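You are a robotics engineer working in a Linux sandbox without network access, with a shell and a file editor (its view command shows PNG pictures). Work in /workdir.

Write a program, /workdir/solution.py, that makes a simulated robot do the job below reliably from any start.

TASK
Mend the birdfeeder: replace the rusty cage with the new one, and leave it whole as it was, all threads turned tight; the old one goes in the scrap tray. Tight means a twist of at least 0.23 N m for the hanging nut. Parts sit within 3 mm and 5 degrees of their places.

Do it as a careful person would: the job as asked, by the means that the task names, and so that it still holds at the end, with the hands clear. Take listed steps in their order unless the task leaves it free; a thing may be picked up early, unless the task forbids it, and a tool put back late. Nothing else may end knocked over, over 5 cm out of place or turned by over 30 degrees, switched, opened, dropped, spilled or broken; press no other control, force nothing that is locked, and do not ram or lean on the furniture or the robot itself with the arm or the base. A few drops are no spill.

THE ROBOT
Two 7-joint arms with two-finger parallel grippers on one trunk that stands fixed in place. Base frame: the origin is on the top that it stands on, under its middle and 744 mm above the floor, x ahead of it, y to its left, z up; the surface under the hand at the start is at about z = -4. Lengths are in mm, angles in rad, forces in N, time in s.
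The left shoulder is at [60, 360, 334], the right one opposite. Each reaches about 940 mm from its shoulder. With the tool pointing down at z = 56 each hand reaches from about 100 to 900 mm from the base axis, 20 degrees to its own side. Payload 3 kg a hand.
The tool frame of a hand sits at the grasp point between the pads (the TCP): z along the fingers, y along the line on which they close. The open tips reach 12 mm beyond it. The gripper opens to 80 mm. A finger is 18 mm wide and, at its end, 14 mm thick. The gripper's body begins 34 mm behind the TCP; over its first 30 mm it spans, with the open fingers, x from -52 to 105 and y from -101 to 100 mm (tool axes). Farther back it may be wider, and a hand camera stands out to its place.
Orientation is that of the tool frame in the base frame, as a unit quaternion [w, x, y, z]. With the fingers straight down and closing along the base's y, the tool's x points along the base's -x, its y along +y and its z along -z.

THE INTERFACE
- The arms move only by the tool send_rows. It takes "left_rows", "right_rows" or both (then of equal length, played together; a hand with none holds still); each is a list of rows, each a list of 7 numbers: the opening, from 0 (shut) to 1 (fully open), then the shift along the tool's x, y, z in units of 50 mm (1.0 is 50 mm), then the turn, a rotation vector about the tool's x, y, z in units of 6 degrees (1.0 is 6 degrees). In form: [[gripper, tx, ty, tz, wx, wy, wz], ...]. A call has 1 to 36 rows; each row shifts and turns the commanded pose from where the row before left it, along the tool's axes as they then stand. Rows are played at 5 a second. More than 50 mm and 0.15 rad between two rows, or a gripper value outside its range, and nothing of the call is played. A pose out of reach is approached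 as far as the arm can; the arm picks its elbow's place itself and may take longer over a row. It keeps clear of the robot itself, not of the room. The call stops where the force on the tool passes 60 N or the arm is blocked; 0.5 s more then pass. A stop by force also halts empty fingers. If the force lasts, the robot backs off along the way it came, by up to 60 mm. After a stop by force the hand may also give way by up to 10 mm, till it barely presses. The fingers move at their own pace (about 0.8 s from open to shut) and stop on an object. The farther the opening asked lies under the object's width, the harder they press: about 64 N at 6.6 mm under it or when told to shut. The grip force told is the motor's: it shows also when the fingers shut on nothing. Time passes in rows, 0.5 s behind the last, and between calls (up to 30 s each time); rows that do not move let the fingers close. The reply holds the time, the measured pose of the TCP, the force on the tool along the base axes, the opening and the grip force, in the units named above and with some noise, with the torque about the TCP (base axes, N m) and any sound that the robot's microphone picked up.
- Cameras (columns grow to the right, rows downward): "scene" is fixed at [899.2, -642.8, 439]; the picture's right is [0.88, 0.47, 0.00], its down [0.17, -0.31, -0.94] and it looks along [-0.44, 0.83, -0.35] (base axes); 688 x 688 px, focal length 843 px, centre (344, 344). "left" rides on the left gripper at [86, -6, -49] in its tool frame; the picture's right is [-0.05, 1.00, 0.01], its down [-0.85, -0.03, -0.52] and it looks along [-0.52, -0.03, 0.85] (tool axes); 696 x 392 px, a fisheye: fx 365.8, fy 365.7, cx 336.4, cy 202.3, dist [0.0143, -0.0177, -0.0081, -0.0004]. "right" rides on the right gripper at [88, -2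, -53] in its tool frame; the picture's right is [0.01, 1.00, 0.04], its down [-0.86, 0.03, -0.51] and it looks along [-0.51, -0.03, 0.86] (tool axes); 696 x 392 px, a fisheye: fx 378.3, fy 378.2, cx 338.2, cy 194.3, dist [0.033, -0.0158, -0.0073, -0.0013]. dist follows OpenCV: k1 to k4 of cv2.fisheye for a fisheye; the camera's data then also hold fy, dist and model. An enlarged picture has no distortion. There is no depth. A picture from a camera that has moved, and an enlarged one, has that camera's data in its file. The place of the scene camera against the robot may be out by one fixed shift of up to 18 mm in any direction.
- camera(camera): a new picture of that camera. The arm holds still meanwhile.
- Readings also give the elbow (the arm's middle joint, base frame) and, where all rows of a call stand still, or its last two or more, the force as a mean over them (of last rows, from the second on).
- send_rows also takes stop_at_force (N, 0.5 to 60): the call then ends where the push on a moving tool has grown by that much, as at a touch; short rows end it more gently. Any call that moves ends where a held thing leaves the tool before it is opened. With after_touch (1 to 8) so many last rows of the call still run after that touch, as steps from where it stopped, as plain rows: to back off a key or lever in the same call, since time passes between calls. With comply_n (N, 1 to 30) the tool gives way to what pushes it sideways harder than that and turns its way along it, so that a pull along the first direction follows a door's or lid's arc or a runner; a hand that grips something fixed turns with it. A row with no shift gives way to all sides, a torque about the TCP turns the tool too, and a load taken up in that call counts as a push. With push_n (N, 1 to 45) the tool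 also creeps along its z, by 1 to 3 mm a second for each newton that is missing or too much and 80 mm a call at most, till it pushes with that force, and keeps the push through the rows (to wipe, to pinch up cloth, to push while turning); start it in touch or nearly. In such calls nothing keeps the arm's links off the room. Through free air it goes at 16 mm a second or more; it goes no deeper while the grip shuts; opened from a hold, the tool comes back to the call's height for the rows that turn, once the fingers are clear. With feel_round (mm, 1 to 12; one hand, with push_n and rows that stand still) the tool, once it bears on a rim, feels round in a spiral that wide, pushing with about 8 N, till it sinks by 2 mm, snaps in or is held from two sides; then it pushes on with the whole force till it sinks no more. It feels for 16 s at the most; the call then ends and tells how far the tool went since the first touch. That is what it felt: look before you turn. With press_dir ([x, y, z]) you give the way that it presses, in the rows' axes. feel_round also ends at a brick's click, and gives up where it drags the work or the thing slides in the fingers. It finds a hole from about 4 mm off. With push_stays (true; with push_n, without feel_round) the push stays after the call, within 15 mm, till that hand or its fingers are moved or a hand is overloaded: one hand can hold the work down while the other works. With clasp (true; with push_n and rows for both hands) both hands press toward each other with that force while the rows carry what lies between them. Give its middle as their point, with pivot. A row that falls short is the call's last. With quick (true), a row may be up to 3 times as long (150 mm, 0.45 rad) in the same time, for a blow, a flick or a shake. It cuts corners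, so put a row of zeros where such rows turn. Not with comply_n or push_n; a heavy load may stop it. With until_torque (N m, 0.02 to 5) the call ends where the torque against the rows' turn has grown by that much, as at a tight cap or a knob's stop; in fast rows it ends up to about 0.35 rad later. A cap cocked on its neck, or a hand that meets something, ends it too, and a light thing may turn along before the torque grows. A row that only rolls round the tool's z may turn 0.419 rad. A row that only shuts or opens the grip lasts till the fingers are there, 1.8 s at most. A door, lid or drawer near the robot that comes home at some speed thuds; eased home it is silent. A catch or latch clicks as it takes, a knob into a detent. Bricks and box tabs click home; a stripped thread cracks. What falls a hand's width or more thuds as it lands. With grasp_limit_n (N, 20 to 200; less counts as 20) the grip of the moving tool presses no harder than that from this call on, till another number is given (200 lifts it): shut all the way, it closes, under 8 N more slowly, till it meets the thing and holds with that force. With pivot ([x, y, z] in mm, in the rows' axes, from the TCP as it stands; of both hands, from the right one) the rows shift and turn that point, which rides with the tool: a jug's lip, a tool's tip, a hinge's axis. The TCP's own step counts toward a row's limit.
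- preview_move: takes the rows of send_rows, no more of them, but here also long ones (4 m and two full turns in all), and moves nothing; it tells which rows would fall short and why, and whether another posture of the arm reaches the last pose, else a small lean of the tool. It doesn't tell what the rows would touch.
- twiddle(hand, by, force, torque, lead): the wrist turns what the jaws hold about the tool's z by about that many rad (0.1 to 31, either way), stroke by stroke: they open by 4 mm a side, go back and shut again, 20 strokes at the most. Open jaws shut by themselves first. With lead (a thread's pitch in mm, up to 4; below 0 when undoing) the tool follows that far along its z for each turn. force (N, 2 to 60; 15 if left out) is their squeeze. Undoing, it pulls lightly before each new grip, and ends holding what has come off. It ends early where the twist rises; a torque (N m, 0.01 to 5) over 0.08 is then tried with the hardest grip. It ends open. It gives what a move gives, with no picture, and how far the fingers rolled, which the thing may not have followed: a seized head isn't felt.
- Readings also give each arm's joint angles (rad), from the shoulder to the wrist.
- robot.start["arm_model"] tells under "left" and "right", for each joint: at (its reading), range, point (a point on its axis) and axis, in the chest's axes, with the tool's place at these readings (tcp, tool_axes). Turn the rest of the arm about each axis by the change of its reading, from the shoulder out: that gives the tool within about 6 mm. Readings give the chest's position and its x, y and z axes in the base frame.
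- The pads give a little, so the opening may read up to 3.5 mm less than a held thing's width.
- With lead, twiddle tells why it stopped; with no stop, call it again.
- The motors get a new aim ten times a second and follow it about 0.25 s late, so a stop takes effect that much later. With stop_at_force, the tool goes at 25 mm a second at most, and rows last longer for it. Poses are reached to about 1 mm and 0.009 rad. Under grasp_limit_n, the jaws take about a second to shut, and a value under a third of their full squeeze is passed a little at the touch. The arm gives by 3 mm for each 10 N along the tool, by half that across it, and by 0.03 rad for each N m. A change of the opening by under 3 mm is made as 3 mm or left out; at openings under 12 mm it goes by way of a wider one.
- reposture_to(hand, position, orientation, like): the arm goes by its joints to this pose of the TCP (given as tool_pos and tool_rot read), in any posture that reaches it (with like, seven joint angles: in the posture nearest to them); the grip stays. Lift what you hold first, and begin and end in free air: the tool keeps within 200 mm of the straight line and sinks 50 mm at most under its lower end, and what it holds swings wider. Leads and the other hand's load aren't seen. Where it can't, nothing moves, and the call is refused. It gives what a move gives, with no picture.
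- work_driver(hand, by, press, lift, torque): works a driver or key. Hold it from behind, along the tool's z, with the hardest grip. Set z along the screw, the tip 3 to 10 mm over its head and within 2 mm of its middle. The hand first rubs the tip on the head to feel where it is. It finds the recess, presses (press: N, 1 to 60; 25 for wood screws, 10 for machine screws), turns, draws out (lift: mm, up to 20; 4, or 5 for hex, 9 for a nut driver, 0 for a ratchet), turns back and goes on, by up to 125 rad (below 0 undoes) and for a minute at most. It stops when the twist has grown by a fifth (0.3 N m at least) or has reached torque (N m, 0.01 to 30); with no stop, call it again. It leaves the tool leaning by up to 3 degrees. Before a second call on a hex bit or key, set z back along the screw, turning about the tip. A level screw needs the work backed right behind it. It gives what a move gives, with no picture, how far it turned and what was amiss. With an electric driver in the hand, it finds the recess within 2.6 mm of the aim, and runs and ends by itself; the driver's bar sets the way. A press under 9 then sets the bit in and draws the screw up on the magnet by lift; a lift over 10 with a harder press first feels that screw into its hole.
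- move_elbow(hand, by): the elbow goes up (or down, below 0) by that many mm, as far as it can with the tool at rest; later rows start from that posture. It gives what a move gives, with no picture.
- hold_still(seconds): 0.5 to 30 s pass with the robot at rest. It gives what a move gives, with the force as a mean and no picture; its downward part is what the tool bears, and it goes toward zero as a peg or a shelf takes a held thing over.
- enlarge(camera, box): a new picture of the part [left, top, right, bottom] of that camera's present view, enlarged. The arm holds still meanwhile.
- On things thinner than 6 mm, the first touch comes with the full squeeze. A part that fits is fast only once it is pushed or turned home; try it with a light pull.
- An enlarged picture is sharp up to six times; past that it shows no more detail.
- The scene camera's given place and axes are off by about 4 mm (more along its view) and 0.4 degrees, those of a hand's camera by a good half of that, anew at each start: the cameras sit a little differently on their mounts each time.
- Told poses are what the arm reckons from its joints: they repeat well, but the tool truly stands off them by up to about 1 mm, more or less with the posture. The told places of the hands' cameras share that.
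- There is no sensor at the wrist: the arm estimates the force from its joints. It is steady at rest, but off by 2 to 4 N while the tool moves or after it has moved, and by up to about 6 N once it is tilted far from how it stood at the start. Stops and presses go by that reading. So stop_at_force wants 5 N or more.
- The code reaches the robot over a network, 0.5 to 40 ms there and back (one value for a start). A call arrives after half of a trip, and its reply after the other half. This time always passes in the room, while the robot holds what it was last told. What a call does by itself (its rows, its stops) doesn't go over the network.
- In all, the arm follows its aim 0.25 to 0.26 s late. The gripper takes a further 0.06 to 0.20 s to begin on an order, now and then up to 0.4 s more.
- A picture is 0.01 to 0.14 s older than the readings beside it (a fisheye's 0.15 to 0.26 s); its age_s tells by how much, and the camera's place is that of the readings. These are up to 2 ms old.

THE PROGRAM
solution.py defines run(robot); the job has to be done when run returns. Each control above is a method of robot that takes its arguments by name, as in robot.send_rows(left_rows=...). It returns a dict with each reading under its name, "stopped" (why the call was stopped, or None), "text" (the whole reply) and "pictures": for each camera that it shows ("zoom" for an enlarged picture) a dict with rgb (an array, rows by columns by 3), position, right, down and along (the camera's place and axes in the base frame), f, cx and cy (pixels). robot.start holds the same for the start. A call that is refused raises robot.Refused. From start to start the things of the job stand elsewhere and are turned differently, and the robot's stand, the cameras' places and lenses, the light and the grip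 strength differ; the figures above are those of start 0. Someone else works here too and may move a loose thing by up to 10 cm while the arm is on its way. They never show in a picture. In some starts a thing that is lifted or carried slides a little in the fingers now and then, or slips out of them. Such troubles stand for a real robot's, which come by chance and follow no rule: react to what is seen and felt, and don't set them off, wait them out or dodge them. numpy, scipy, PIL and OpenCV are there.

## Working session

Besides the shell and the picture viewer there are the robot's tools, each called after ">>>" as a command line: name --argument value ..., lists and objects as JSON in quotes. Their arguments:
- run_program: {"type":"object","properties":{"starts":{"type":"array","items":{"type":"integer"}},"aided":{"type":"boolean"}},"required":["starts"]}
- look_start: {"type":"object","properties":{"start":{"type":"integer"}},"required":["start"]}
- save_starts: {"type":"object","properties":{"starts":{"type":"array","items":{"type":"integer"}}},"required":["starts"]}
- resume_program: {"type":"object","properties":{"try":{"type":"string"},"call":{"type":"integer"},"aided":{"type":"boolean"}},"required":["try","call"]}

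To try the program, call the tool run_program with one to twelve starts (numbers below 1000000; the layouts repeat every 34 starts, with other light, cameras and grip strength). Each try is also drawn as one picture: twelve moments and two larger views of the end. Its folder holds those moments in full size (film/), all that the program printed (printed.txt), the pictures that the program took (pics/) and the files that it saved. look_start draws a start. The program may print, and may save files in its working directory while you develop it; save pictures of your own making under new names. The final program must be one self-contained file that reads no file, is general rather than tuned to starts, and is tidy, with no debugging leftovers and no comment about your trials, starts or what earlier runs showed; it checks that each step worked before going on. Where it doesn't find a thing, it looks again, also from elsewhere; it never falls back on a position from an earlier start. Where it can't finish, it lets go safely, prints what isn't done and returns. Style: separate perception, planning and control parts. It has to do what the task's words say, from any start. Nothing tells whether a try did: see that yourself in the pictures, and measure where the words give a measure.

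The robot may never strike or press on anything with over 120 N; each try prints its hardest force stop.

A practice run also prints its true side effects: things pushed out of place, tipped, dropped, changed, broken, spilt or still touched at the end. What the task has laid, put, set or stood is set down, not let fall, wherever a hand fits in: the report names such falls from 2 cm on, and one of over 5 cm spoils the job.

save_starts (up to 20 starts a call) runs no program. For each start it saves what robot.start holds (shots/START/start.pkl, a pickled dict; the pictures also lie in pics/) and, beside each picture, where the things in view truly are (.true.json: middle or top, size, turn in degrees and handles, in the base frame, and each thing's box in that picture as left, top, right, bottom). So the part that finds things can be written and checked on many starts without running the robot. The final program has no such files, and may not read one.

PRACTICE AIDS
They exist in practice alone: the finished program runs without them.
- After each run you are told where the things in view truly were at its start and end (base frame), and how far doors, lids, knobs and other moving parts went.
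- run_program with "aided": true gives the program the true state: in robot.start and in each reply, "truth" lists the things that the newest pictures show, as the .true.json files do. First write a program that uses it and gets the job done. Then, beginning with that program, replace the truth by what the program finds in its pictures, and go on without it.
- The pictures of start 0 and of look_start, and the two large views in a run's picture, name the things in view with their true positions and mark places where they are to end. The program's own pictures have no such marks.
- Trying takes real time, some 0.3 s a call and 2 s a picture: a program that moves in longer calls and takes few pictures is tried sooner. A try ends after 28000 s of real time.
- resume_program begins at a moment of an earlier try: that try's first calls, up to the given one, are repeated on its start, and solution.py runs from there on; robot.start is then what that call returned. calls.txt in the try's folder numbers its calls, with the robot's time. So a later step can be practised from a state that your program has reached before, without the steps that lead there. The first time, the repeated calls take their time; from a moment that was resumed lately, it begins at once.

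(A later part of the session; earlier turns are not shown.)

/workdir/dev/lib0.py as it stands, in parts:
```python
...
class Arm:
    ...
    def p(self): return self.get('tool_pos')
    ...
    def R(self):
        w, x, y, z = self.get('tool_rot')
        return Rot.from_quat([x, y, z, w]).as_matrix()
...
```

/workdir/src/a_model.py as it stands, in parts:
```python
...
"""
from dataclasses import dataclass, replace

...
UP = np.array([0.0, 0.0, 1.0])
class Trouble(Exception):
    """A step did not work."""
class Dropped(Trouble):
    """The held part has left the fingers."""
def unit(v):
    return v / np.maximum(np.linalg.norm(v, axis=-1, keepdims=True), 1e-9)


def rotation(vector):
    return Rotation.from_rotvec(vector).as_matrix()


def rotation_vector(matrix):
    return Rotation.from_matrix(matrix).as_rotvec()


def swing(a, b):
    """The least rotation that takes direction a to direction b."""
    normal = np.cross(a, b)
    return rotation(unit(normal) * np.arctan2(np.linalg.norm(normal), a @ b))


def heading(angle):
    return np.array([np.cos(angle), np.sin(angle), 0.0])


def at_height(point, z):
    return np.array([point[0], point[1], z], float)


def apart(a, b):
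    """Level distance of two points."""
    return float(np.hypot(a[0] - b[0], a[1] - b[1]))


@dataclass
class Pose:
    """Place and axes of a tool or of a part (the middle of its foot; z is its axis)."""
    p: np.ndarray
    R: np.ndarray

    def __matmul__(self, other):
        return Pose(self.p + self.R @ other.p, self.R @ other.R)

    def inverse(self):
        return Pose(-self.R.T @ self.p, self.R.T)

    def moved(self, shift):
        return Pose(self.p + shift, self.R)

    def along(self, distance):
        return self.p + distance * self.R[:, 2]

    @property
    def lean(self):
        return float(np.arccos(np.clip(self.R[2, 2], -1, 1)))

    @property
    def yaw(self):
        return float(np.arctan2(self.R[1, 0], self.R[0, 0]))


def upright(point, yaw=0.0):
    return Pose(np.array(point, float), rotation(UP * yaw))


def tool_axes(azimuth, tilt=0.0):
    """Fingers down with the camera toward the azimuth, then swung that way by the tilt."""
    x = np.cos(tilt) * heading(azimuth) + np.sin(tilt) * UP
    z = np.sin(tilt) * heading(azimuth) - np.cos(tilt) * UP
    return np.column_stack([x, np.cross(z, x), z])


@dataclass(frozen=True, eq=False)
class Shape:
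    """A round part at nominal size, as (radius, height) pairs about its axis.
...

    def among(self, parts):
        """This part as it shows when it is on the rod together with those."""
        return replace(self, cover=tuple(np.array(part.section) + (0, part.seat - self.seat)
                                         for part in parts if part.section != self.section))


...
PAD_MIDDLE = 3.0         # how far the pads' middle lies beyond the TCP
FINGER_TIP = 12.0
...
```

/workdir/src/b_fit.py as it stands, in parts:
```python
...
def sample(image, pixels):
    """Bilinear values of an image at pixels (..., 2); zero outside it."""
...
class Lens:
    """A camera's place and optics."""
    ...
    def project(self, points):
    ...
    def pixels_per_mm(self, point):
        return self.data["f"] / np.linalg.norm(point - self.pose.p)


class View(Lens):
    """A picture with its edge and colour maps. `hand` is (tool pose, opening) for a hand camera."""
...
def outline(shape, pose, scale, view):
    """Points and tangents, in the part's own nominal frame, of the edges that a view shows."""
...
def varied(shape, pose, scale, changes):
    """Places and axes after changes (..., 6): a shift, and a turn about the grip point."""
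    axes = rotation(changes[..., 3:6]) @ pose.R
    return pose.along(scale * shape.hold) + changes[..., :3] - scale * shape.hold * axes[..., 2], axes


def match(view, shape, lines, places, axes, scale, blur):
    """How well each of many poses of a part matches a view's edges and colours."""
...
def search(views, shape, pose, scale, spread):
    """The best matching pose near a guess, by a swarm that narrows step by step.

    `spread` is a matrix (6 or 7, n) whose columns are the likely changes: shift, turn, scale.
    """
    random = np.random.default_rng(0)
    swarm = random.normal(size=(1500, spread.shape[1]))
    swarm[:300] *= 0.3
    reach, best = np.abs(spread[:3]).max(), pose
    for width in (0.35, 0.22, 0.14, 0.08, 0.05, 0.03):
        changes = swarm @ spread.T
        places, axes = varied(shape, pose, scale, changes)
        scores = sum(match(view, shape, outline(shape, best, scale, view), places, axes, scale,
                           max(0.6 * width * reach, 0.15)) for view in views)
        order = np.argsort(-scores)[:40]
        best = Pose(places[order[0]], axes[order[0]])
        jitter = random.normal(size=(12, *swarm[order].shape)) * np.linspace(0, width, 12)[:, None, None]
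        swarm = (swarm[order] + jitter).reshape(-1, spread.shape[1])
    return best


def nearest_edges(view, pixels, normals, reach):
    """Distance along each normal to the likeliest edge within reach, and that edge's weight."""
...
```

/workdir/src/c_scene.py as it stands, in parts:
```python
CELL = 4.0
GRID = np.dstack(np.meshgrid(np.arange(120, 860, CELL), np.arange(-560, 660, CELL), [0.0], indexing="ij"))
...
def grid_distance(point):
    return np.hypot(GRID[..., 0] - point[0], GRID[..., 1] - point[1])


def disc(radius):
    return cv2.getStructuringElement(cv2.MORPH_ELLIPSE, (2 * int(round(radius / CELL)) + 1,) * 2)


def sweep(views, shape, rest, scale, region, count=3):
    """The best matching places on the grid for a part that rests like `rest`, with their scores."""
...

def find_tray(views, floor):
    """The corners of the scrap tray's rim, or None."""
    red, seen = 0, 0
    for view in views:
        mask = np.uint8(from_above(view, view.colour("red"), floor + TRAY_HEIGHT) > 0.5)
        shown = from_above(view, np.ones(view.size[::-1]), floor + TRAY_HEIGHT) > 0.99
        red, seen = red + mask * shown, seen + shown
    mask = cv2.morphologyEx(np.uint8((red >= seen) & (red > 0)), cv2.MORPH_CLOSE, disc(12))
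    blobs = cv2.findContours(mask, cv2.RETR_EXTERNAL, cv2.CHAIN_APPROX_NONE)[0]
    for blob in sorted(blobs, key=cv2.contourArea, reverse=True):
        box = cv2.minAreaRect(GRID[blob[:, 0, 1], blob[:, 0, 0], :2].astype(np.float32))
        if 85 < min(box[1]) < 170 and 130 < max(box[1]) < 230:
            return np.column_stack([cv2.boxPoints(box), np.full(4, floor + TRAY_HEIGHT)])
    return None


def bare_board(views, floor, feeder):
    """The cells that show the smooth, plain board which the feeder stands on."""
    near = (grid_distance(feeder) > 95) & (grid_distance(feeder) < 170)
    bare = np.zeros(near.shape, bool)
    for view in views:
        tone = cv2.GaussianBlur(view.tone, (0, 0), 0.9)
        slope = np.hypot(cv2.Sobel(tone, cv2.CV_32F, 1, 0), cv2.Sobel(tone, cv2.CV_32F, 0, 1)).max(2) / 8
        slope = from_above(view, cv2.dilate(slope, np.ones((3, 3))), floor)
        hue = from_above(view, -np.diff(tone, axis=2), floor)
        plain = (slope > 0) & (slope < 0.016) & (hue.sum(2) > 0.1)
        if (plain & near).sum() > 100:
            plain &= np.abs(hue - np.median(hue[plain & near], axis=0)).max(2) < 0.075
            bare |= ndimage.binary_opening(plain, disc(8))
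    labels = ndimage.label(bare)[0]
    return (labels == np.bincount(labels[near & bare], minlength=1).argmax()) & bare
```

View /workdir/dev/a.png

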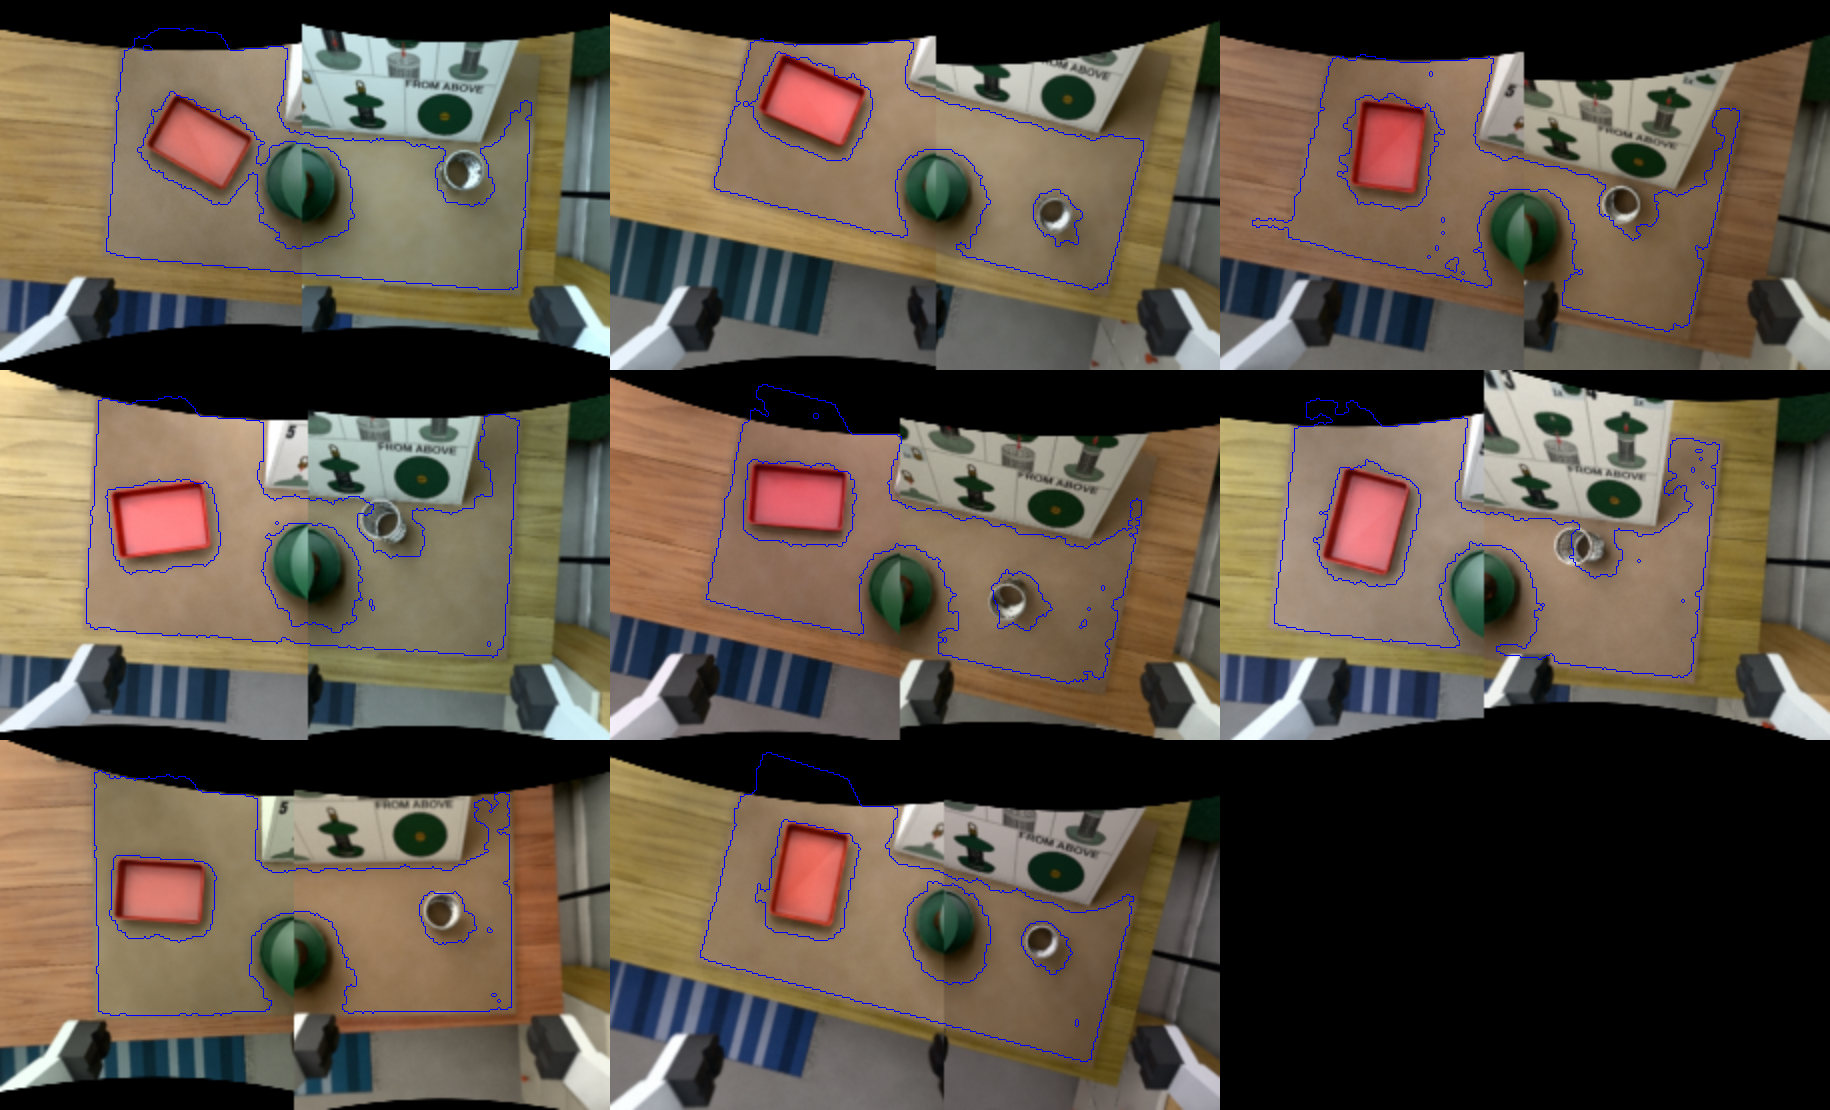

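```bash
cd /workdir && python3 - <<'E'
s=open('src/c_scene.py').read()
s=s.replace('''    labels = ndimage.label(bare)[0]
    return (labels == np.bincount(labels[near & bare], minlength=1).argmax()) & bare
''','''    labels = ndimage.label(ndimage.binary_opening(bare, disc(14)))[0]
    beside = [label for label in np.unique(labels[near]) if label and (labels == label).sum() > 1000]
    return ndimage.binary_closing(np.isin(labels, beside), disc(12))
''')
s=s.replace('''def find_tray(''','''def find_feeder(views, shape):
    """The best fit of the feeder when neither its size nor the board's height is known."""
    fits = []
    for _, pose in sweep(views, shape, upright([0, 0, 0]), 1.0, np.ones(GRID.shape[:2], bool), 1):
        for scale in np.linspace(0.88, 1.12, 7):
            fits.append(fit_part(views, shape, pose, scale, likely(6, 8), scale_spread=0.02))
    return max(fits, key=lambda fit: fit.quality, default=None)


def find_part(views, shape, rests, scale, region):
    """The best fit of a part that rests in one of the given ways somewhere in a region."""
    guesses = [guess for rest in rests for guess in sweep(views, shape, rest, scale, region)]
    guesses = sorted(guesses, key=lambda guess: -guess[0])[:4]
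    fits = [fit_part(views, shape, pose, scale, likely(4, 3, yaw=0.4)) for _, pose in guesses]
    return max(fits, key=lambda fit: fit.quality, default=None)


def calibrate(sightings):
    """A hand camera's offset (tool axes), a factor for the scale, and the places of the marks.

    `sightings` holds, for each of several hand poses, the view and where it put each mark.
    """
    count = len(sightings[0][1])
    rows, sums = [], []
    for view, marks in sightings:
        for index, mark in enumerate(marks):
            ray = mark - view.pose.p
            trust = np.eye(3) - 0.7 * np.outer(unit(ray), unit(ray))
            rows.append(trust @ np.column_stack([-view.hand[0].R, -ray, np.kron(np.eye(count)[index], np.eye(3))]))
            sums.append(trust @ view.pose.p)
    rows, sums = np.vstack(rows), np.hstack(sums)
    weights = np.ones(len(sums))
    for _ in range(8):
        solution = np.linalg.lstsq(rows * weights[:, None], sums * weights, rcond=None)[0]
        misses = np.linalg.norm((rows @ solution - sums).reshape(-1, 3), axis=1)
        weights = np.repeat(1 / np.hypot(1, misses / 0.7), 3)
    return solution[:3], solution[3], solution[4:].reshape(-1, 3), float(np.median(misses))


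def find_tray(''')
open('src/c_scene.py','w').write(s)

s=open('src/b_fit.py').read()
i=s.index('@dataclass\nclass Fit')
s=s[:i]+'''@dataclass
class Fit:
    pose: Pose
    scale: float
    quality: float       # how well edges and colour match: near 0 for chance, about 1 at best


def refine(views, shape, pose, scale, spread, scale_spread=0.0):
    """Least-squares fit of a part's edges to the views, from a close guess: pose and scale."""
    spread = np.block([[spread, np.zeros((6, 1))], [np.zeros(spread.shape[1]), scale_spread]])
    state = np.zeros(spread.shape[1])
    probes = np.vstack([0 * state, 0.01 * np.eye(len(state))])
    for reach in (1.2, 0.8, 0.6, 0.4, 0.4):
        changes = (state + probes) @ spread.T
        places, axes = varied(shape, pose, scale, changes)
        scales = scale + changes[:, 6]
        normal_matrix, pull = np.eye(len(state)), -state
        for view in views:
            points, tangents = outline(shape, Pose(places[0], axes[0]), scales[0], view)
            if len(points) < 12:
                continue
            world = places[:, None] + scales[:, None, None] * points @ np.swapaxes(axes, 1, 2)
            pixels = view.project(world)
            normals = unit(view.project(world[0] + 0.3 * tangents @ axes[0].T) - pixels[0])[:, ::-1] * [1, -1]
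            width = reach * max(view.pixels_per_mm(world[0].mean(0)), 3.0)
            miss, strength = nearest_edges(view, pixels[0], normals, 1.5 * width)
            weight = strength / (1 + (2 * miss / width) ** 2) / width ** 2
            slopes = ((pixels[1:] - pixels[0]) * normals).sum(2) / 0.01
            normal_matrix = normal_matrix + (slopes * weight) @ slopes.T
            pull = pull + (slopes * weight) @ miss
        state = state + np.linalg.solve(normal_matrix, pull)
    change = spread @ state
    return Pose(*varied(shape, pose, scale, change)), scale + change[6]


def fit_part(views, shape, guess, scale, spread, scale_spread=0.0):
    """The pose of a part near a guess."""
    pose, scale = refine(views, shape, search(views, shape, guess, scale, spread), scale, spread, scale_spread)
    scores = [match(view, shape, outline(shape, pose, scale, view), pose.p[None], pose.R, scale, 0.25)[0]
              for view in views]
    return Fit(pose, scale, float(sum(scores) / max(np.count_nonzero(scores), 1)))


def likely(level=0.0, height=0.0, lean=0.0, yaw=0.0):
    """The spread of a part's pose along and about the base's axes."""
    return np.diag([level, level, height, lean, lean, yaw])


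def likely_in_grip(tool, slide, swivel):
    """The spread of a held part's pose: it slides on the pads and swivels between them."""
    return np.kron(np.eye(2), tool.R) @ np.diag([slide, 1.0, slide, 0.02, swivel, 0.02])
'''
s=s.replace("`spread` is a matrix (6 or 7, n) whose columns are the likely changes: shift, turn, scale.","`spread` is a matrix (6, n) whose columns are the likely changes: a shift and a turn.")
open('src/b_fit.py','w').write(s)

s=open('src/a_model.py').read()
s=s.replace('''        return float(np.arctan2(self.R[1, 0], self.R[0, 0]))
''','''        return float(np.arctan2(self.R[1, 0], self.R[0, 0]))

    @property
    def azimuth(self):
        """Of a tool: the way its camera side faces, within the span that a wrist rolls through."""
        return float((np.arctan2(self.R[0, 1], -self.R[1, 1]) - 1.2) % (2 * np.pi) + 1.2)

    def place(self, points):
        return self.p + points @ self.R.T
''')
s=s.replace('''    def among(self, parts):''','''    def hull(self, scale):
        """Points on circles all round the part."""
        circles = [*self.section, *((r, (low + high) / 2) for r, low, high in self.walls)]
        if self.ring:
            circles.append((self.ring[0], self.height))
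        out = np.array([heading(angle) for angle in np.linspace(0, 2 * np.pi, 20, endpoint=False)])
        return scale * np.vstack([r * out + z * UP for r, z in circles])

    def among(self, parts):''')
open('src/a_model.py','w').write(s)
E
cat > src/d_plan.py <<'E'

# ======================================================================================
# Planning: grips, viewpoints, ways and parking places
# ======================================================================================

# The rod stands out of a part by more than the fingers' length, so the hand leans aside.
GRIP_TILT = np.pi / 4
GRIP_AZIMUTHS = {"right": np.radians([125, 105, 145, 85, 165]), "left": np.radians([220, 200, 240, 180, 260])}
STROKE_SPAN = np.radians([160, 340])      # the right wrist turns the nut between these azimuths
STRANGE_HEIGHT = 300.0                    # allowed for anything on the board that is not part of the job
MARGIN = 12.0


def box_points(low, high, spacing=14.0):
    axes = [np.linspace(a, b, int(np.ceil((b - a) / spacing)) + 1) for a, b in zip(low, high)]
    return np.stack(np.meshgrid(*axes), -1).reshape(-1, 3)


HAND = np.vstack([box_points((-9, -54, -6), (9, 54, FINGER_TIP)),
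                  box_points((-12, -68, -22), (12, 68, -22)),
                  box_points((-24, -102, -34), (24, 102, -34)),
                  box_points((-32, -102, -100), (-32, 102, -45)),
                  box_points((-54, -40, -100), (-54, 40, -58)),
                  box_points((40, -50, -34), (108, 50, -34))])


def between(start, goal, fractions):
    """Tool poses on the way from one to another; the wrist rolls the way that it can."""
    roll = UP * (goal.azimuth - start.azimuth)
    rest = rotation_vector(start.R.T @ rotation(-roll) @ goal.R)
    return [Pose(start.p + t * (goal.p - start.p), rotation(t * roll) @ start.R @ rotation(t * rest))
            for t in fractions]


def within_reach(shoulder, tool):
    return 300 < np.linalg.norm(tool.along(-207) - shoulder) < 770


class Ground:
    """The board: where it is bare, and how high things stand on it, with a margin round them."""

    def __init__(self, floor, bare, heights):
        self.floor, self.bare, self.heights = floor, bare, heights.astype(np.float32)

    @classmethod
    def surveyed(cls, floor, bare, known):
        """Takes whatever covers the board, other than the known things' points, to be tall."""
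        board = np.zeros(bare.shape, np.uint8)
        corners = cv2.boxPoints(cv2.minAreaRect(np.argwhere(bare)[:, ::-1].astype(np.int32)))
        cv2.fillConvexPoly(board, np.int32(corners), 1)
        explained = ndimage.binary_dilation(cls(floor, bare, 0 * board).plus(known).heights > 0, disc(20))
        strange = ndimage.binary_opening((board > 0) & ~bare & ~ndimage.binary_fill_holes(explained), disc(36))
        strange = ndimage.binary_dilation(strange, disc(16)) & ~bare & ~explained
        return cls(floor, bare, STRANGE_HEIGHT * strange)

    def plus(self, points):
        heights = np.zeros(self.heights.shape, np.float32)
        cells = np.clip(np.round((points - GRID[0, 0])[:, :2] / CELL).astype(int), 0, np.array(heights.shape) - 1)
        np.maximum.at(heights, tuple(cells.T), np.maximum(points[:, 2] - self.floor, 5))
        return Ground(self.floor, self.bare, np.maximum(self.heights, cv2.dilate(heights, disc(MARGIN))))

    def headroom(self, points):
        return points[..., 2] - self.floor - sample(self.heights, (points - GRID[0, 0])[..., 1::-1] / CELL)

    def cruise_height(self, start, goal, points):
        """The TCP's height at which these points, in tool axes, pass over everything on the way."""
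        return 20 - min(self.headroom(Pose(at_height(pose.p, 0), pose.R).place(points)).min()
                        for pose in between(start, goal, np.linspace(0, 1, 16)))

    def room(self, radius):
        """For each cell, how far a part of that radius could be shifted from it and still stand well."""
        return np.minimum(CELL * ndimage.distance_transform_edt(self.heights == 0) - radius,
                          CELL * ndimage.distance_transform_edt(self.bare) - min(radius + 8, 50))


def grip_pose(shape, pose, scale, axes):
    return Pose(pose.along(scale * shape.hold) - PAD_MIDDLE * axes[:, 2], axes)


def stroke_azimuth(nut, wanted):
    """The azimuth nearest to the wanted one at which the pads lie flat on the nut's eye."""
    return (nut.yaw - wanted + np.pi / 2) % np.pi + wanted - np.pi / 2


def grip_choices(shape, pose=None):
    """(side, tool axes) with which an upright part can be held, the handiest first."""
    if shape.ring:
        azimuths = [np.pi, 1.25 * np.pi, 1.5 * np.pi] if pose is None else [stroke_azimuth(pose, np.radians(235))]
        return [("right", tool_axes(azimuth)) for azimuth in azimuths]
    return [(side, tool_axes(azimuth, GRIP_TILT)) for side in GRIP_AZIMUTHS for azimuth in GRIP_AZIMUTHS[side]]


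def choose_grip(ground, shoulders, shape, pose, scale):
    """The side and tool axes that take a loose part with the most room for the hand."""
    def cost(choice):
        side, axes = choice
        tool = grip_pose(shape, pose, scale, axes)
        crowding = np.sum(ground.headroom(tool.place(HAND)) < 2)
        return (1e6 * (not within_reach(shoulders[side], tool)) + 300 * crowding
                + apart(shoulders[side], pose.p) + 60 * abs(tool.azimuth - GRIP_AZIMUTHS[side][0]))
    return min(grip_choices(shape, pose), key=cost)


@dataclass
class Spot:
    point: np.ndarray
    side: str
    axes: np.ndarray


def parking_spots(ground, shoulders, shape, scale, feeder):
    """Places where a part can be set down and taken up again, the best first, well apart."""
    room = ground.room(scale * shape.radius)
    cost = grid_distance(feeder) - 4 * np.minimum(room, 25) + 150 * (GRID[..., 1] > feeder[1])
    cost[room < 0] = np.inf
    while np.isfinite(cost.min()):
        point = GRID[np.unravel_index(cost.argmin(), cost.shape)] + ground.floor * UP
        choices = [choice for choice in grip_choices(shape) if choice[0] in shoulders]
        cost[grid_distance(point) < 12] = np.inf
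        for side, axes in sorted(choices, key=lambda choice: apart(shoulders[choice[0]], point)):
            tool = grip_pose(shape, upright(point), scale, axes)
            if within_reach(shoulders[side], tool) and ground.headroom(tool.place(HAND)).min() > 0:
                yield Spot(point, side, axes)
                cost[grid_distance(point) < 50] = np.inf
                break


def plan_parking(ground, shoulders, shapes, scale, feeder):
    """A spot for the first of the parts that leaves room for the others, or None."""
    for spot in islice(parking_spots(ground, shoulders, shapes[0], scale, feeder), 10):
        filled = ground.plus(spot.point + shapes[0].hull(scale))
        if len(shapes) == 1 or plan_parking(filled, shoulders, shapes[1:], scale, feeder):
            return spot
    return None


def placing_pose(axes, hold, point):
    """The tool pose nearest to these axes that stands the held part upright on the point."""
    axes = swing((axes @ hold.R)[:, 2], UP) @ axes
    return Pose(point - axes @ hold.p, axes)


def peek_pose(tool, mount, shoulder, target):
    """A pose level with the tool's from which its camera sees the target past a held part."""
    eye = (tool @ mount).p
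    distance = max(0.6 * (eye[2] - target[2]), 125)
    eyes = [at_height(target, eye[2]) - distance * heading(tool.azimuth + turn) for turn in (-0.95, 0.95)]
    return tool.moved(min(eyes, key=lambda point: apart(point, shoulder)) - eye)
E
cat > src/e_control.py <<'E'

# ======================================================================================
# Control: one arm with its gripper and camera
# ======================================================================================

SAG = 0.13      # mm per N by which a pushing tool drifts away from its shoulder


class Link:
    """Passes calls to the robot and keeps the newest readings."""

    def __init__(self, robot):
        self.robot, self.readings = robot, dict(robot.start)

    def call(self, name, **arguments):
        try:
            reply = getattr(self.robot, name)(**arguments)
        except self.robot.Refused as refusal:
            raise Trouble(f"the robot refused {name}: {refusal}") from refusal
        self.readings.update(reply)
        return reply


class Arm:
    def __init__(self, link, side):
        self.link, self.side = link, side
        start = link.robot.start
        self.shoulder = np.add(start["chest position"], start["arm_model"][side]["point"][0])
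        self.optics = start["pictures"][side]
        self.mount = self.tool.inverse() @ Lens(self.optics).pose
        self.camera_offset = np.zeros(3)
        self.opening = 1.0
        self.held = None      # the part in the fingers
        self.hold = None      # its pose in tool axes

    def read(self, name):
        return np.array(self.link.readings[f"{self.side}_{name}"], float)

    @property
    def tool(self):
        return Pose(self.read("tool_pos"), Rotation.from_quat(np.roll(self.read("tool_rot"), -1)).as_matrix())

    @property
    def width(self):
        return float(self.read("grip_width"))

    def row(self, shift=(0, 0, 0), turn=(0, 0, 0)):
        return [float(v) for v in (self.opening, *np.divide(shift, 50), *np.degrees(turn) / 6)]

    def rows_to(self, goal, step):
        start = self.tool
        path = between(start, goal, np.linspace(0, 1, 9))
        turn = 8 * max(np.linalg.norm(rotation_vector(a.R.T @ b.R)) for a, b in zip(path, path[1:]))
        count = int(max(np.linalg.norm(goal.p - start.p) / step, turn / 0.14)) + 1
        path = between(start, goal, np.linspace(0, 1, count + 1))
        steps = [a.inverse() @ b for a, b in zip(path, path[1:])]
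        return [self.row(step.p, rotation_vector(step.R)) for step in steps]

    def roll_rows(self, angle, step=0.4):
        count = int(abs(angle) / step) + 1
        return [self.row(turn=UP * angle / count)] * count

    def play(self, rows, **options):
        """Plays rows; returns why they were stopped, or None."""
        for first in range(0, len(rows), 36):
            reply = self.link.call("send_rows", **{f"{self.side}_rows": rows[first:first + 36]}, **options)
            if self.held and self.width < 3:
                raise Dropped(f"the {self.held.name} has left the fingers")
            if reply["stopped"]:
                return reply["stopped"]
        return None

    def move(self, goal, step=40.0):
        """A straight move through free air."""
        stopped = self.play(self.rows_to(goal, step))
        if stopped and self.held:
            self.play([self.row()] * 4)
        if stopped or np.linalg.norm(self.tool.p - goal.p) > 5:
            raise Trouble(f"the {self.side} hand did not get to {goal.p.round()}: {stopped or 'it fell short'}")

    def feel_to(self, goal, step=5.0, force=10.0):
        """A slow move that ends at a touch; tells whether there was one."""
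        stopped = self.play(self.rows_to(goal, step), stop_at_force=force)
        if stopped and self.held:
            self.play([self.row()] * 2)
        return bool(stopped)

    def rise_to(self, height, step=40.0):
        if height > self.tool.p[2] + 2:
            self.move(Pose(at_height(self.tool.p, height), self.tool.R), step)

    def jaws(self, opening):
        if opening != self.opening:
            self.opening, self.held = opening, None
            self.play([self.row()] * 2)

    @contextmanager
    def pressing(self, force):
        """Bears down on what is gripped without dragging it sideways, and eases off afterwards."""
        shift = -SAG * force * unit(at_height(self.tool.p - self.shoulder, 0)) @ self.tool.R
        count = 1 + int(force / 20)
        self.play([self.row(shift / count)] * count + [self.row()] * count, push_n=force)
        yield
        self.play([self.row(-shift / count)] * count + [self.row()] * (count + 3), push_n=1)

    def view(self, reply):
        return View(next(iter(reply["pictures"].values())), self.tool.R @ self.camera_offset, (self.tool, self.width))

    def picture(self):
        self.play([self.row()])
        return self.view(self.link.call("camera", camera=self.side))

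    def close_up(self, points, margin):
        """An enlarged picture of the points and a margin (mm) round them."""
        self.play([self.row()])
        lens = Lens(self.optics, self.tool @ self.mount.moved(self.camera_offset))
        pixels = np.clip(lens.project(points), 0, lens.size)
        low, high = pixels.min(0), pixels.max(0)
        half = np.clip((high - low).max() / 2 + margin * lens.pixels_per_mm(points.mean(0)), 58, lens.size.min() / 2)
        corner = np.clip((low + high) / 2 - half, 0, lens.size - 2 * half).astype(int)
        box = [int(v) for v in (*corner, *(corner + int(2 * half)))]
        return self.view(self.link.call("enlarge", camera=self.side, box=box))
E
sed -i 's/^from dataclasses import dataclass, replace/from contextlib import contextmanager\nfrom dataclasses import dataclass, replace\nfrom itertools import islice/' src/a_model.py; cat dev/e5.py dev/e6.py | head -90; df -h /workdir | tail -1; du -sh runs
```

```text
def run(robot):
    rig = Rig(robot); rig.call('hold_still', seconds=0.5); L, A = Arm(rig, 'left'), Arm(rig, 'right')
    rig.scene = rig.call('camera', camera='scene')['pictures']['scene']
    T = rig.truth()
    for name, R, dz in (('green collar', frame(np.radians(125), np.radians(45)), 0), ('green hood', frame(np.radians(180)), -8), ('hanging nut', frame(np.radians(178)), -32)):
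        names = ('feeder base', name)
        C = T[name]; c = np.array(C['centre'])
        g = np.array([c[0], c[1], C['foot_top_z'][1] + dz]) - 3 * R[:, 2]
        A.go([g[0], g[1], 260], R); A.go(g + [0,0,40]); A.go(g, step=10); A.jaws(0); A.show(name)
        A.go([g[0], g[1], 250], step=30)
        b = np.array(T['feeder base']['centre']); rod = T['feeder base']['foot_top_z'][1]
        hang = g[2] - C['foot_top_z'][0]
        A.go([*(g + b - c)[:2], 250]); A.go([*(g + b - c)[:2], rod + hang + 4], step=15); T = tr(rig, names)
        if name == 'hanging nut': break
        A.go(A.p - [0,0,72], step=2, stop_at_force=6); A.show('seat'); tr(rig, names)
        A.jaws(1); A.go(A.p + [0,0,100], step=20); T = tr(rig, names)
    A.roll(-np.pi)
    A.go(A.p - [0,0,12], step=1, stop_at_force=5); A.show('seat'); tr(rig, names)
    for i in range(17):
        r = A.send([row(0)] + [row(0, a=np.pi/12)] * 12, push_n=8 if i < 12 else 20, until_torque=0.2); A.show(f'stroke {i}')
        if i < 3 or i > 11 or r['stopped']: tr(rig, names)
        if r['stopped']: extra(r); break
        A.send([row(0.55)] + [row(0.55, a=-np.pi/8)] * 8 + [row(0), row(0)]); A.show('  regrip')
    for i in range(3):
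        rig.call('hold_still', seconds=2); A.show('hold')

def run(robot):
    rig = Rig(robot); rig.call('hold_still', seconds=0.5); L, A = Arm(rig, 'left'), Arm(rig, 'right')
    names = ('feeder base', 'hanging nut')
    T = tr(rig, names); N = T['hanging nut']
    A.grip = 0.55
    A.roll(-0.53)
    A.go([N['centre'][0], N['centre'][1], N['foot_top_z'][1] - 29], step=2); A.jaws(0)
    A.send([row(0)] + [row(0, a=np.pi/8)] * 8 + [row(0), row(0.55)] + [row(0.55, a=-np.pi/8)] * 8, push_n=8)
    A.jaws(0); A.roll(1.6); A.show()
    for push, tq in ((15, .3), (15, .4), (15, .5), (30, .3), (30, .4), (30, .5), (30, .7), (42, .5), (42, .7)):
        r = A.send([row(0)] * 5, push_n=push); t0 = A.get('wrist_torque')[2]
        r = A.send([row(0, a=0.04)] * (32 if (push, tq) == (15, .3) else 8), push_n=push, until_torque=tq); A.show(f'{push} {tq} {t0}'); 
        if 'sound' in r['text']: extra(r)
        ts = []
        for k in range(3):
            rig.call('hold_still', seconds=0.5); ts.append(float(A.get('wrist_torque')[2]))
        T = rig.truth(); print(ts, 'base', T['feeder base']['centre'], T['feeder base']['yaw'], 'rel', (T['hanging nut']['yaw'] - T['feeder base']['yaw']) % 360)
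    A.send([row(0)]*10, push_n=1); A.show('unload')
    A.jaws(0.55)
/dev/vda        252G  1.8G   80G   3% /
297M	runs
```

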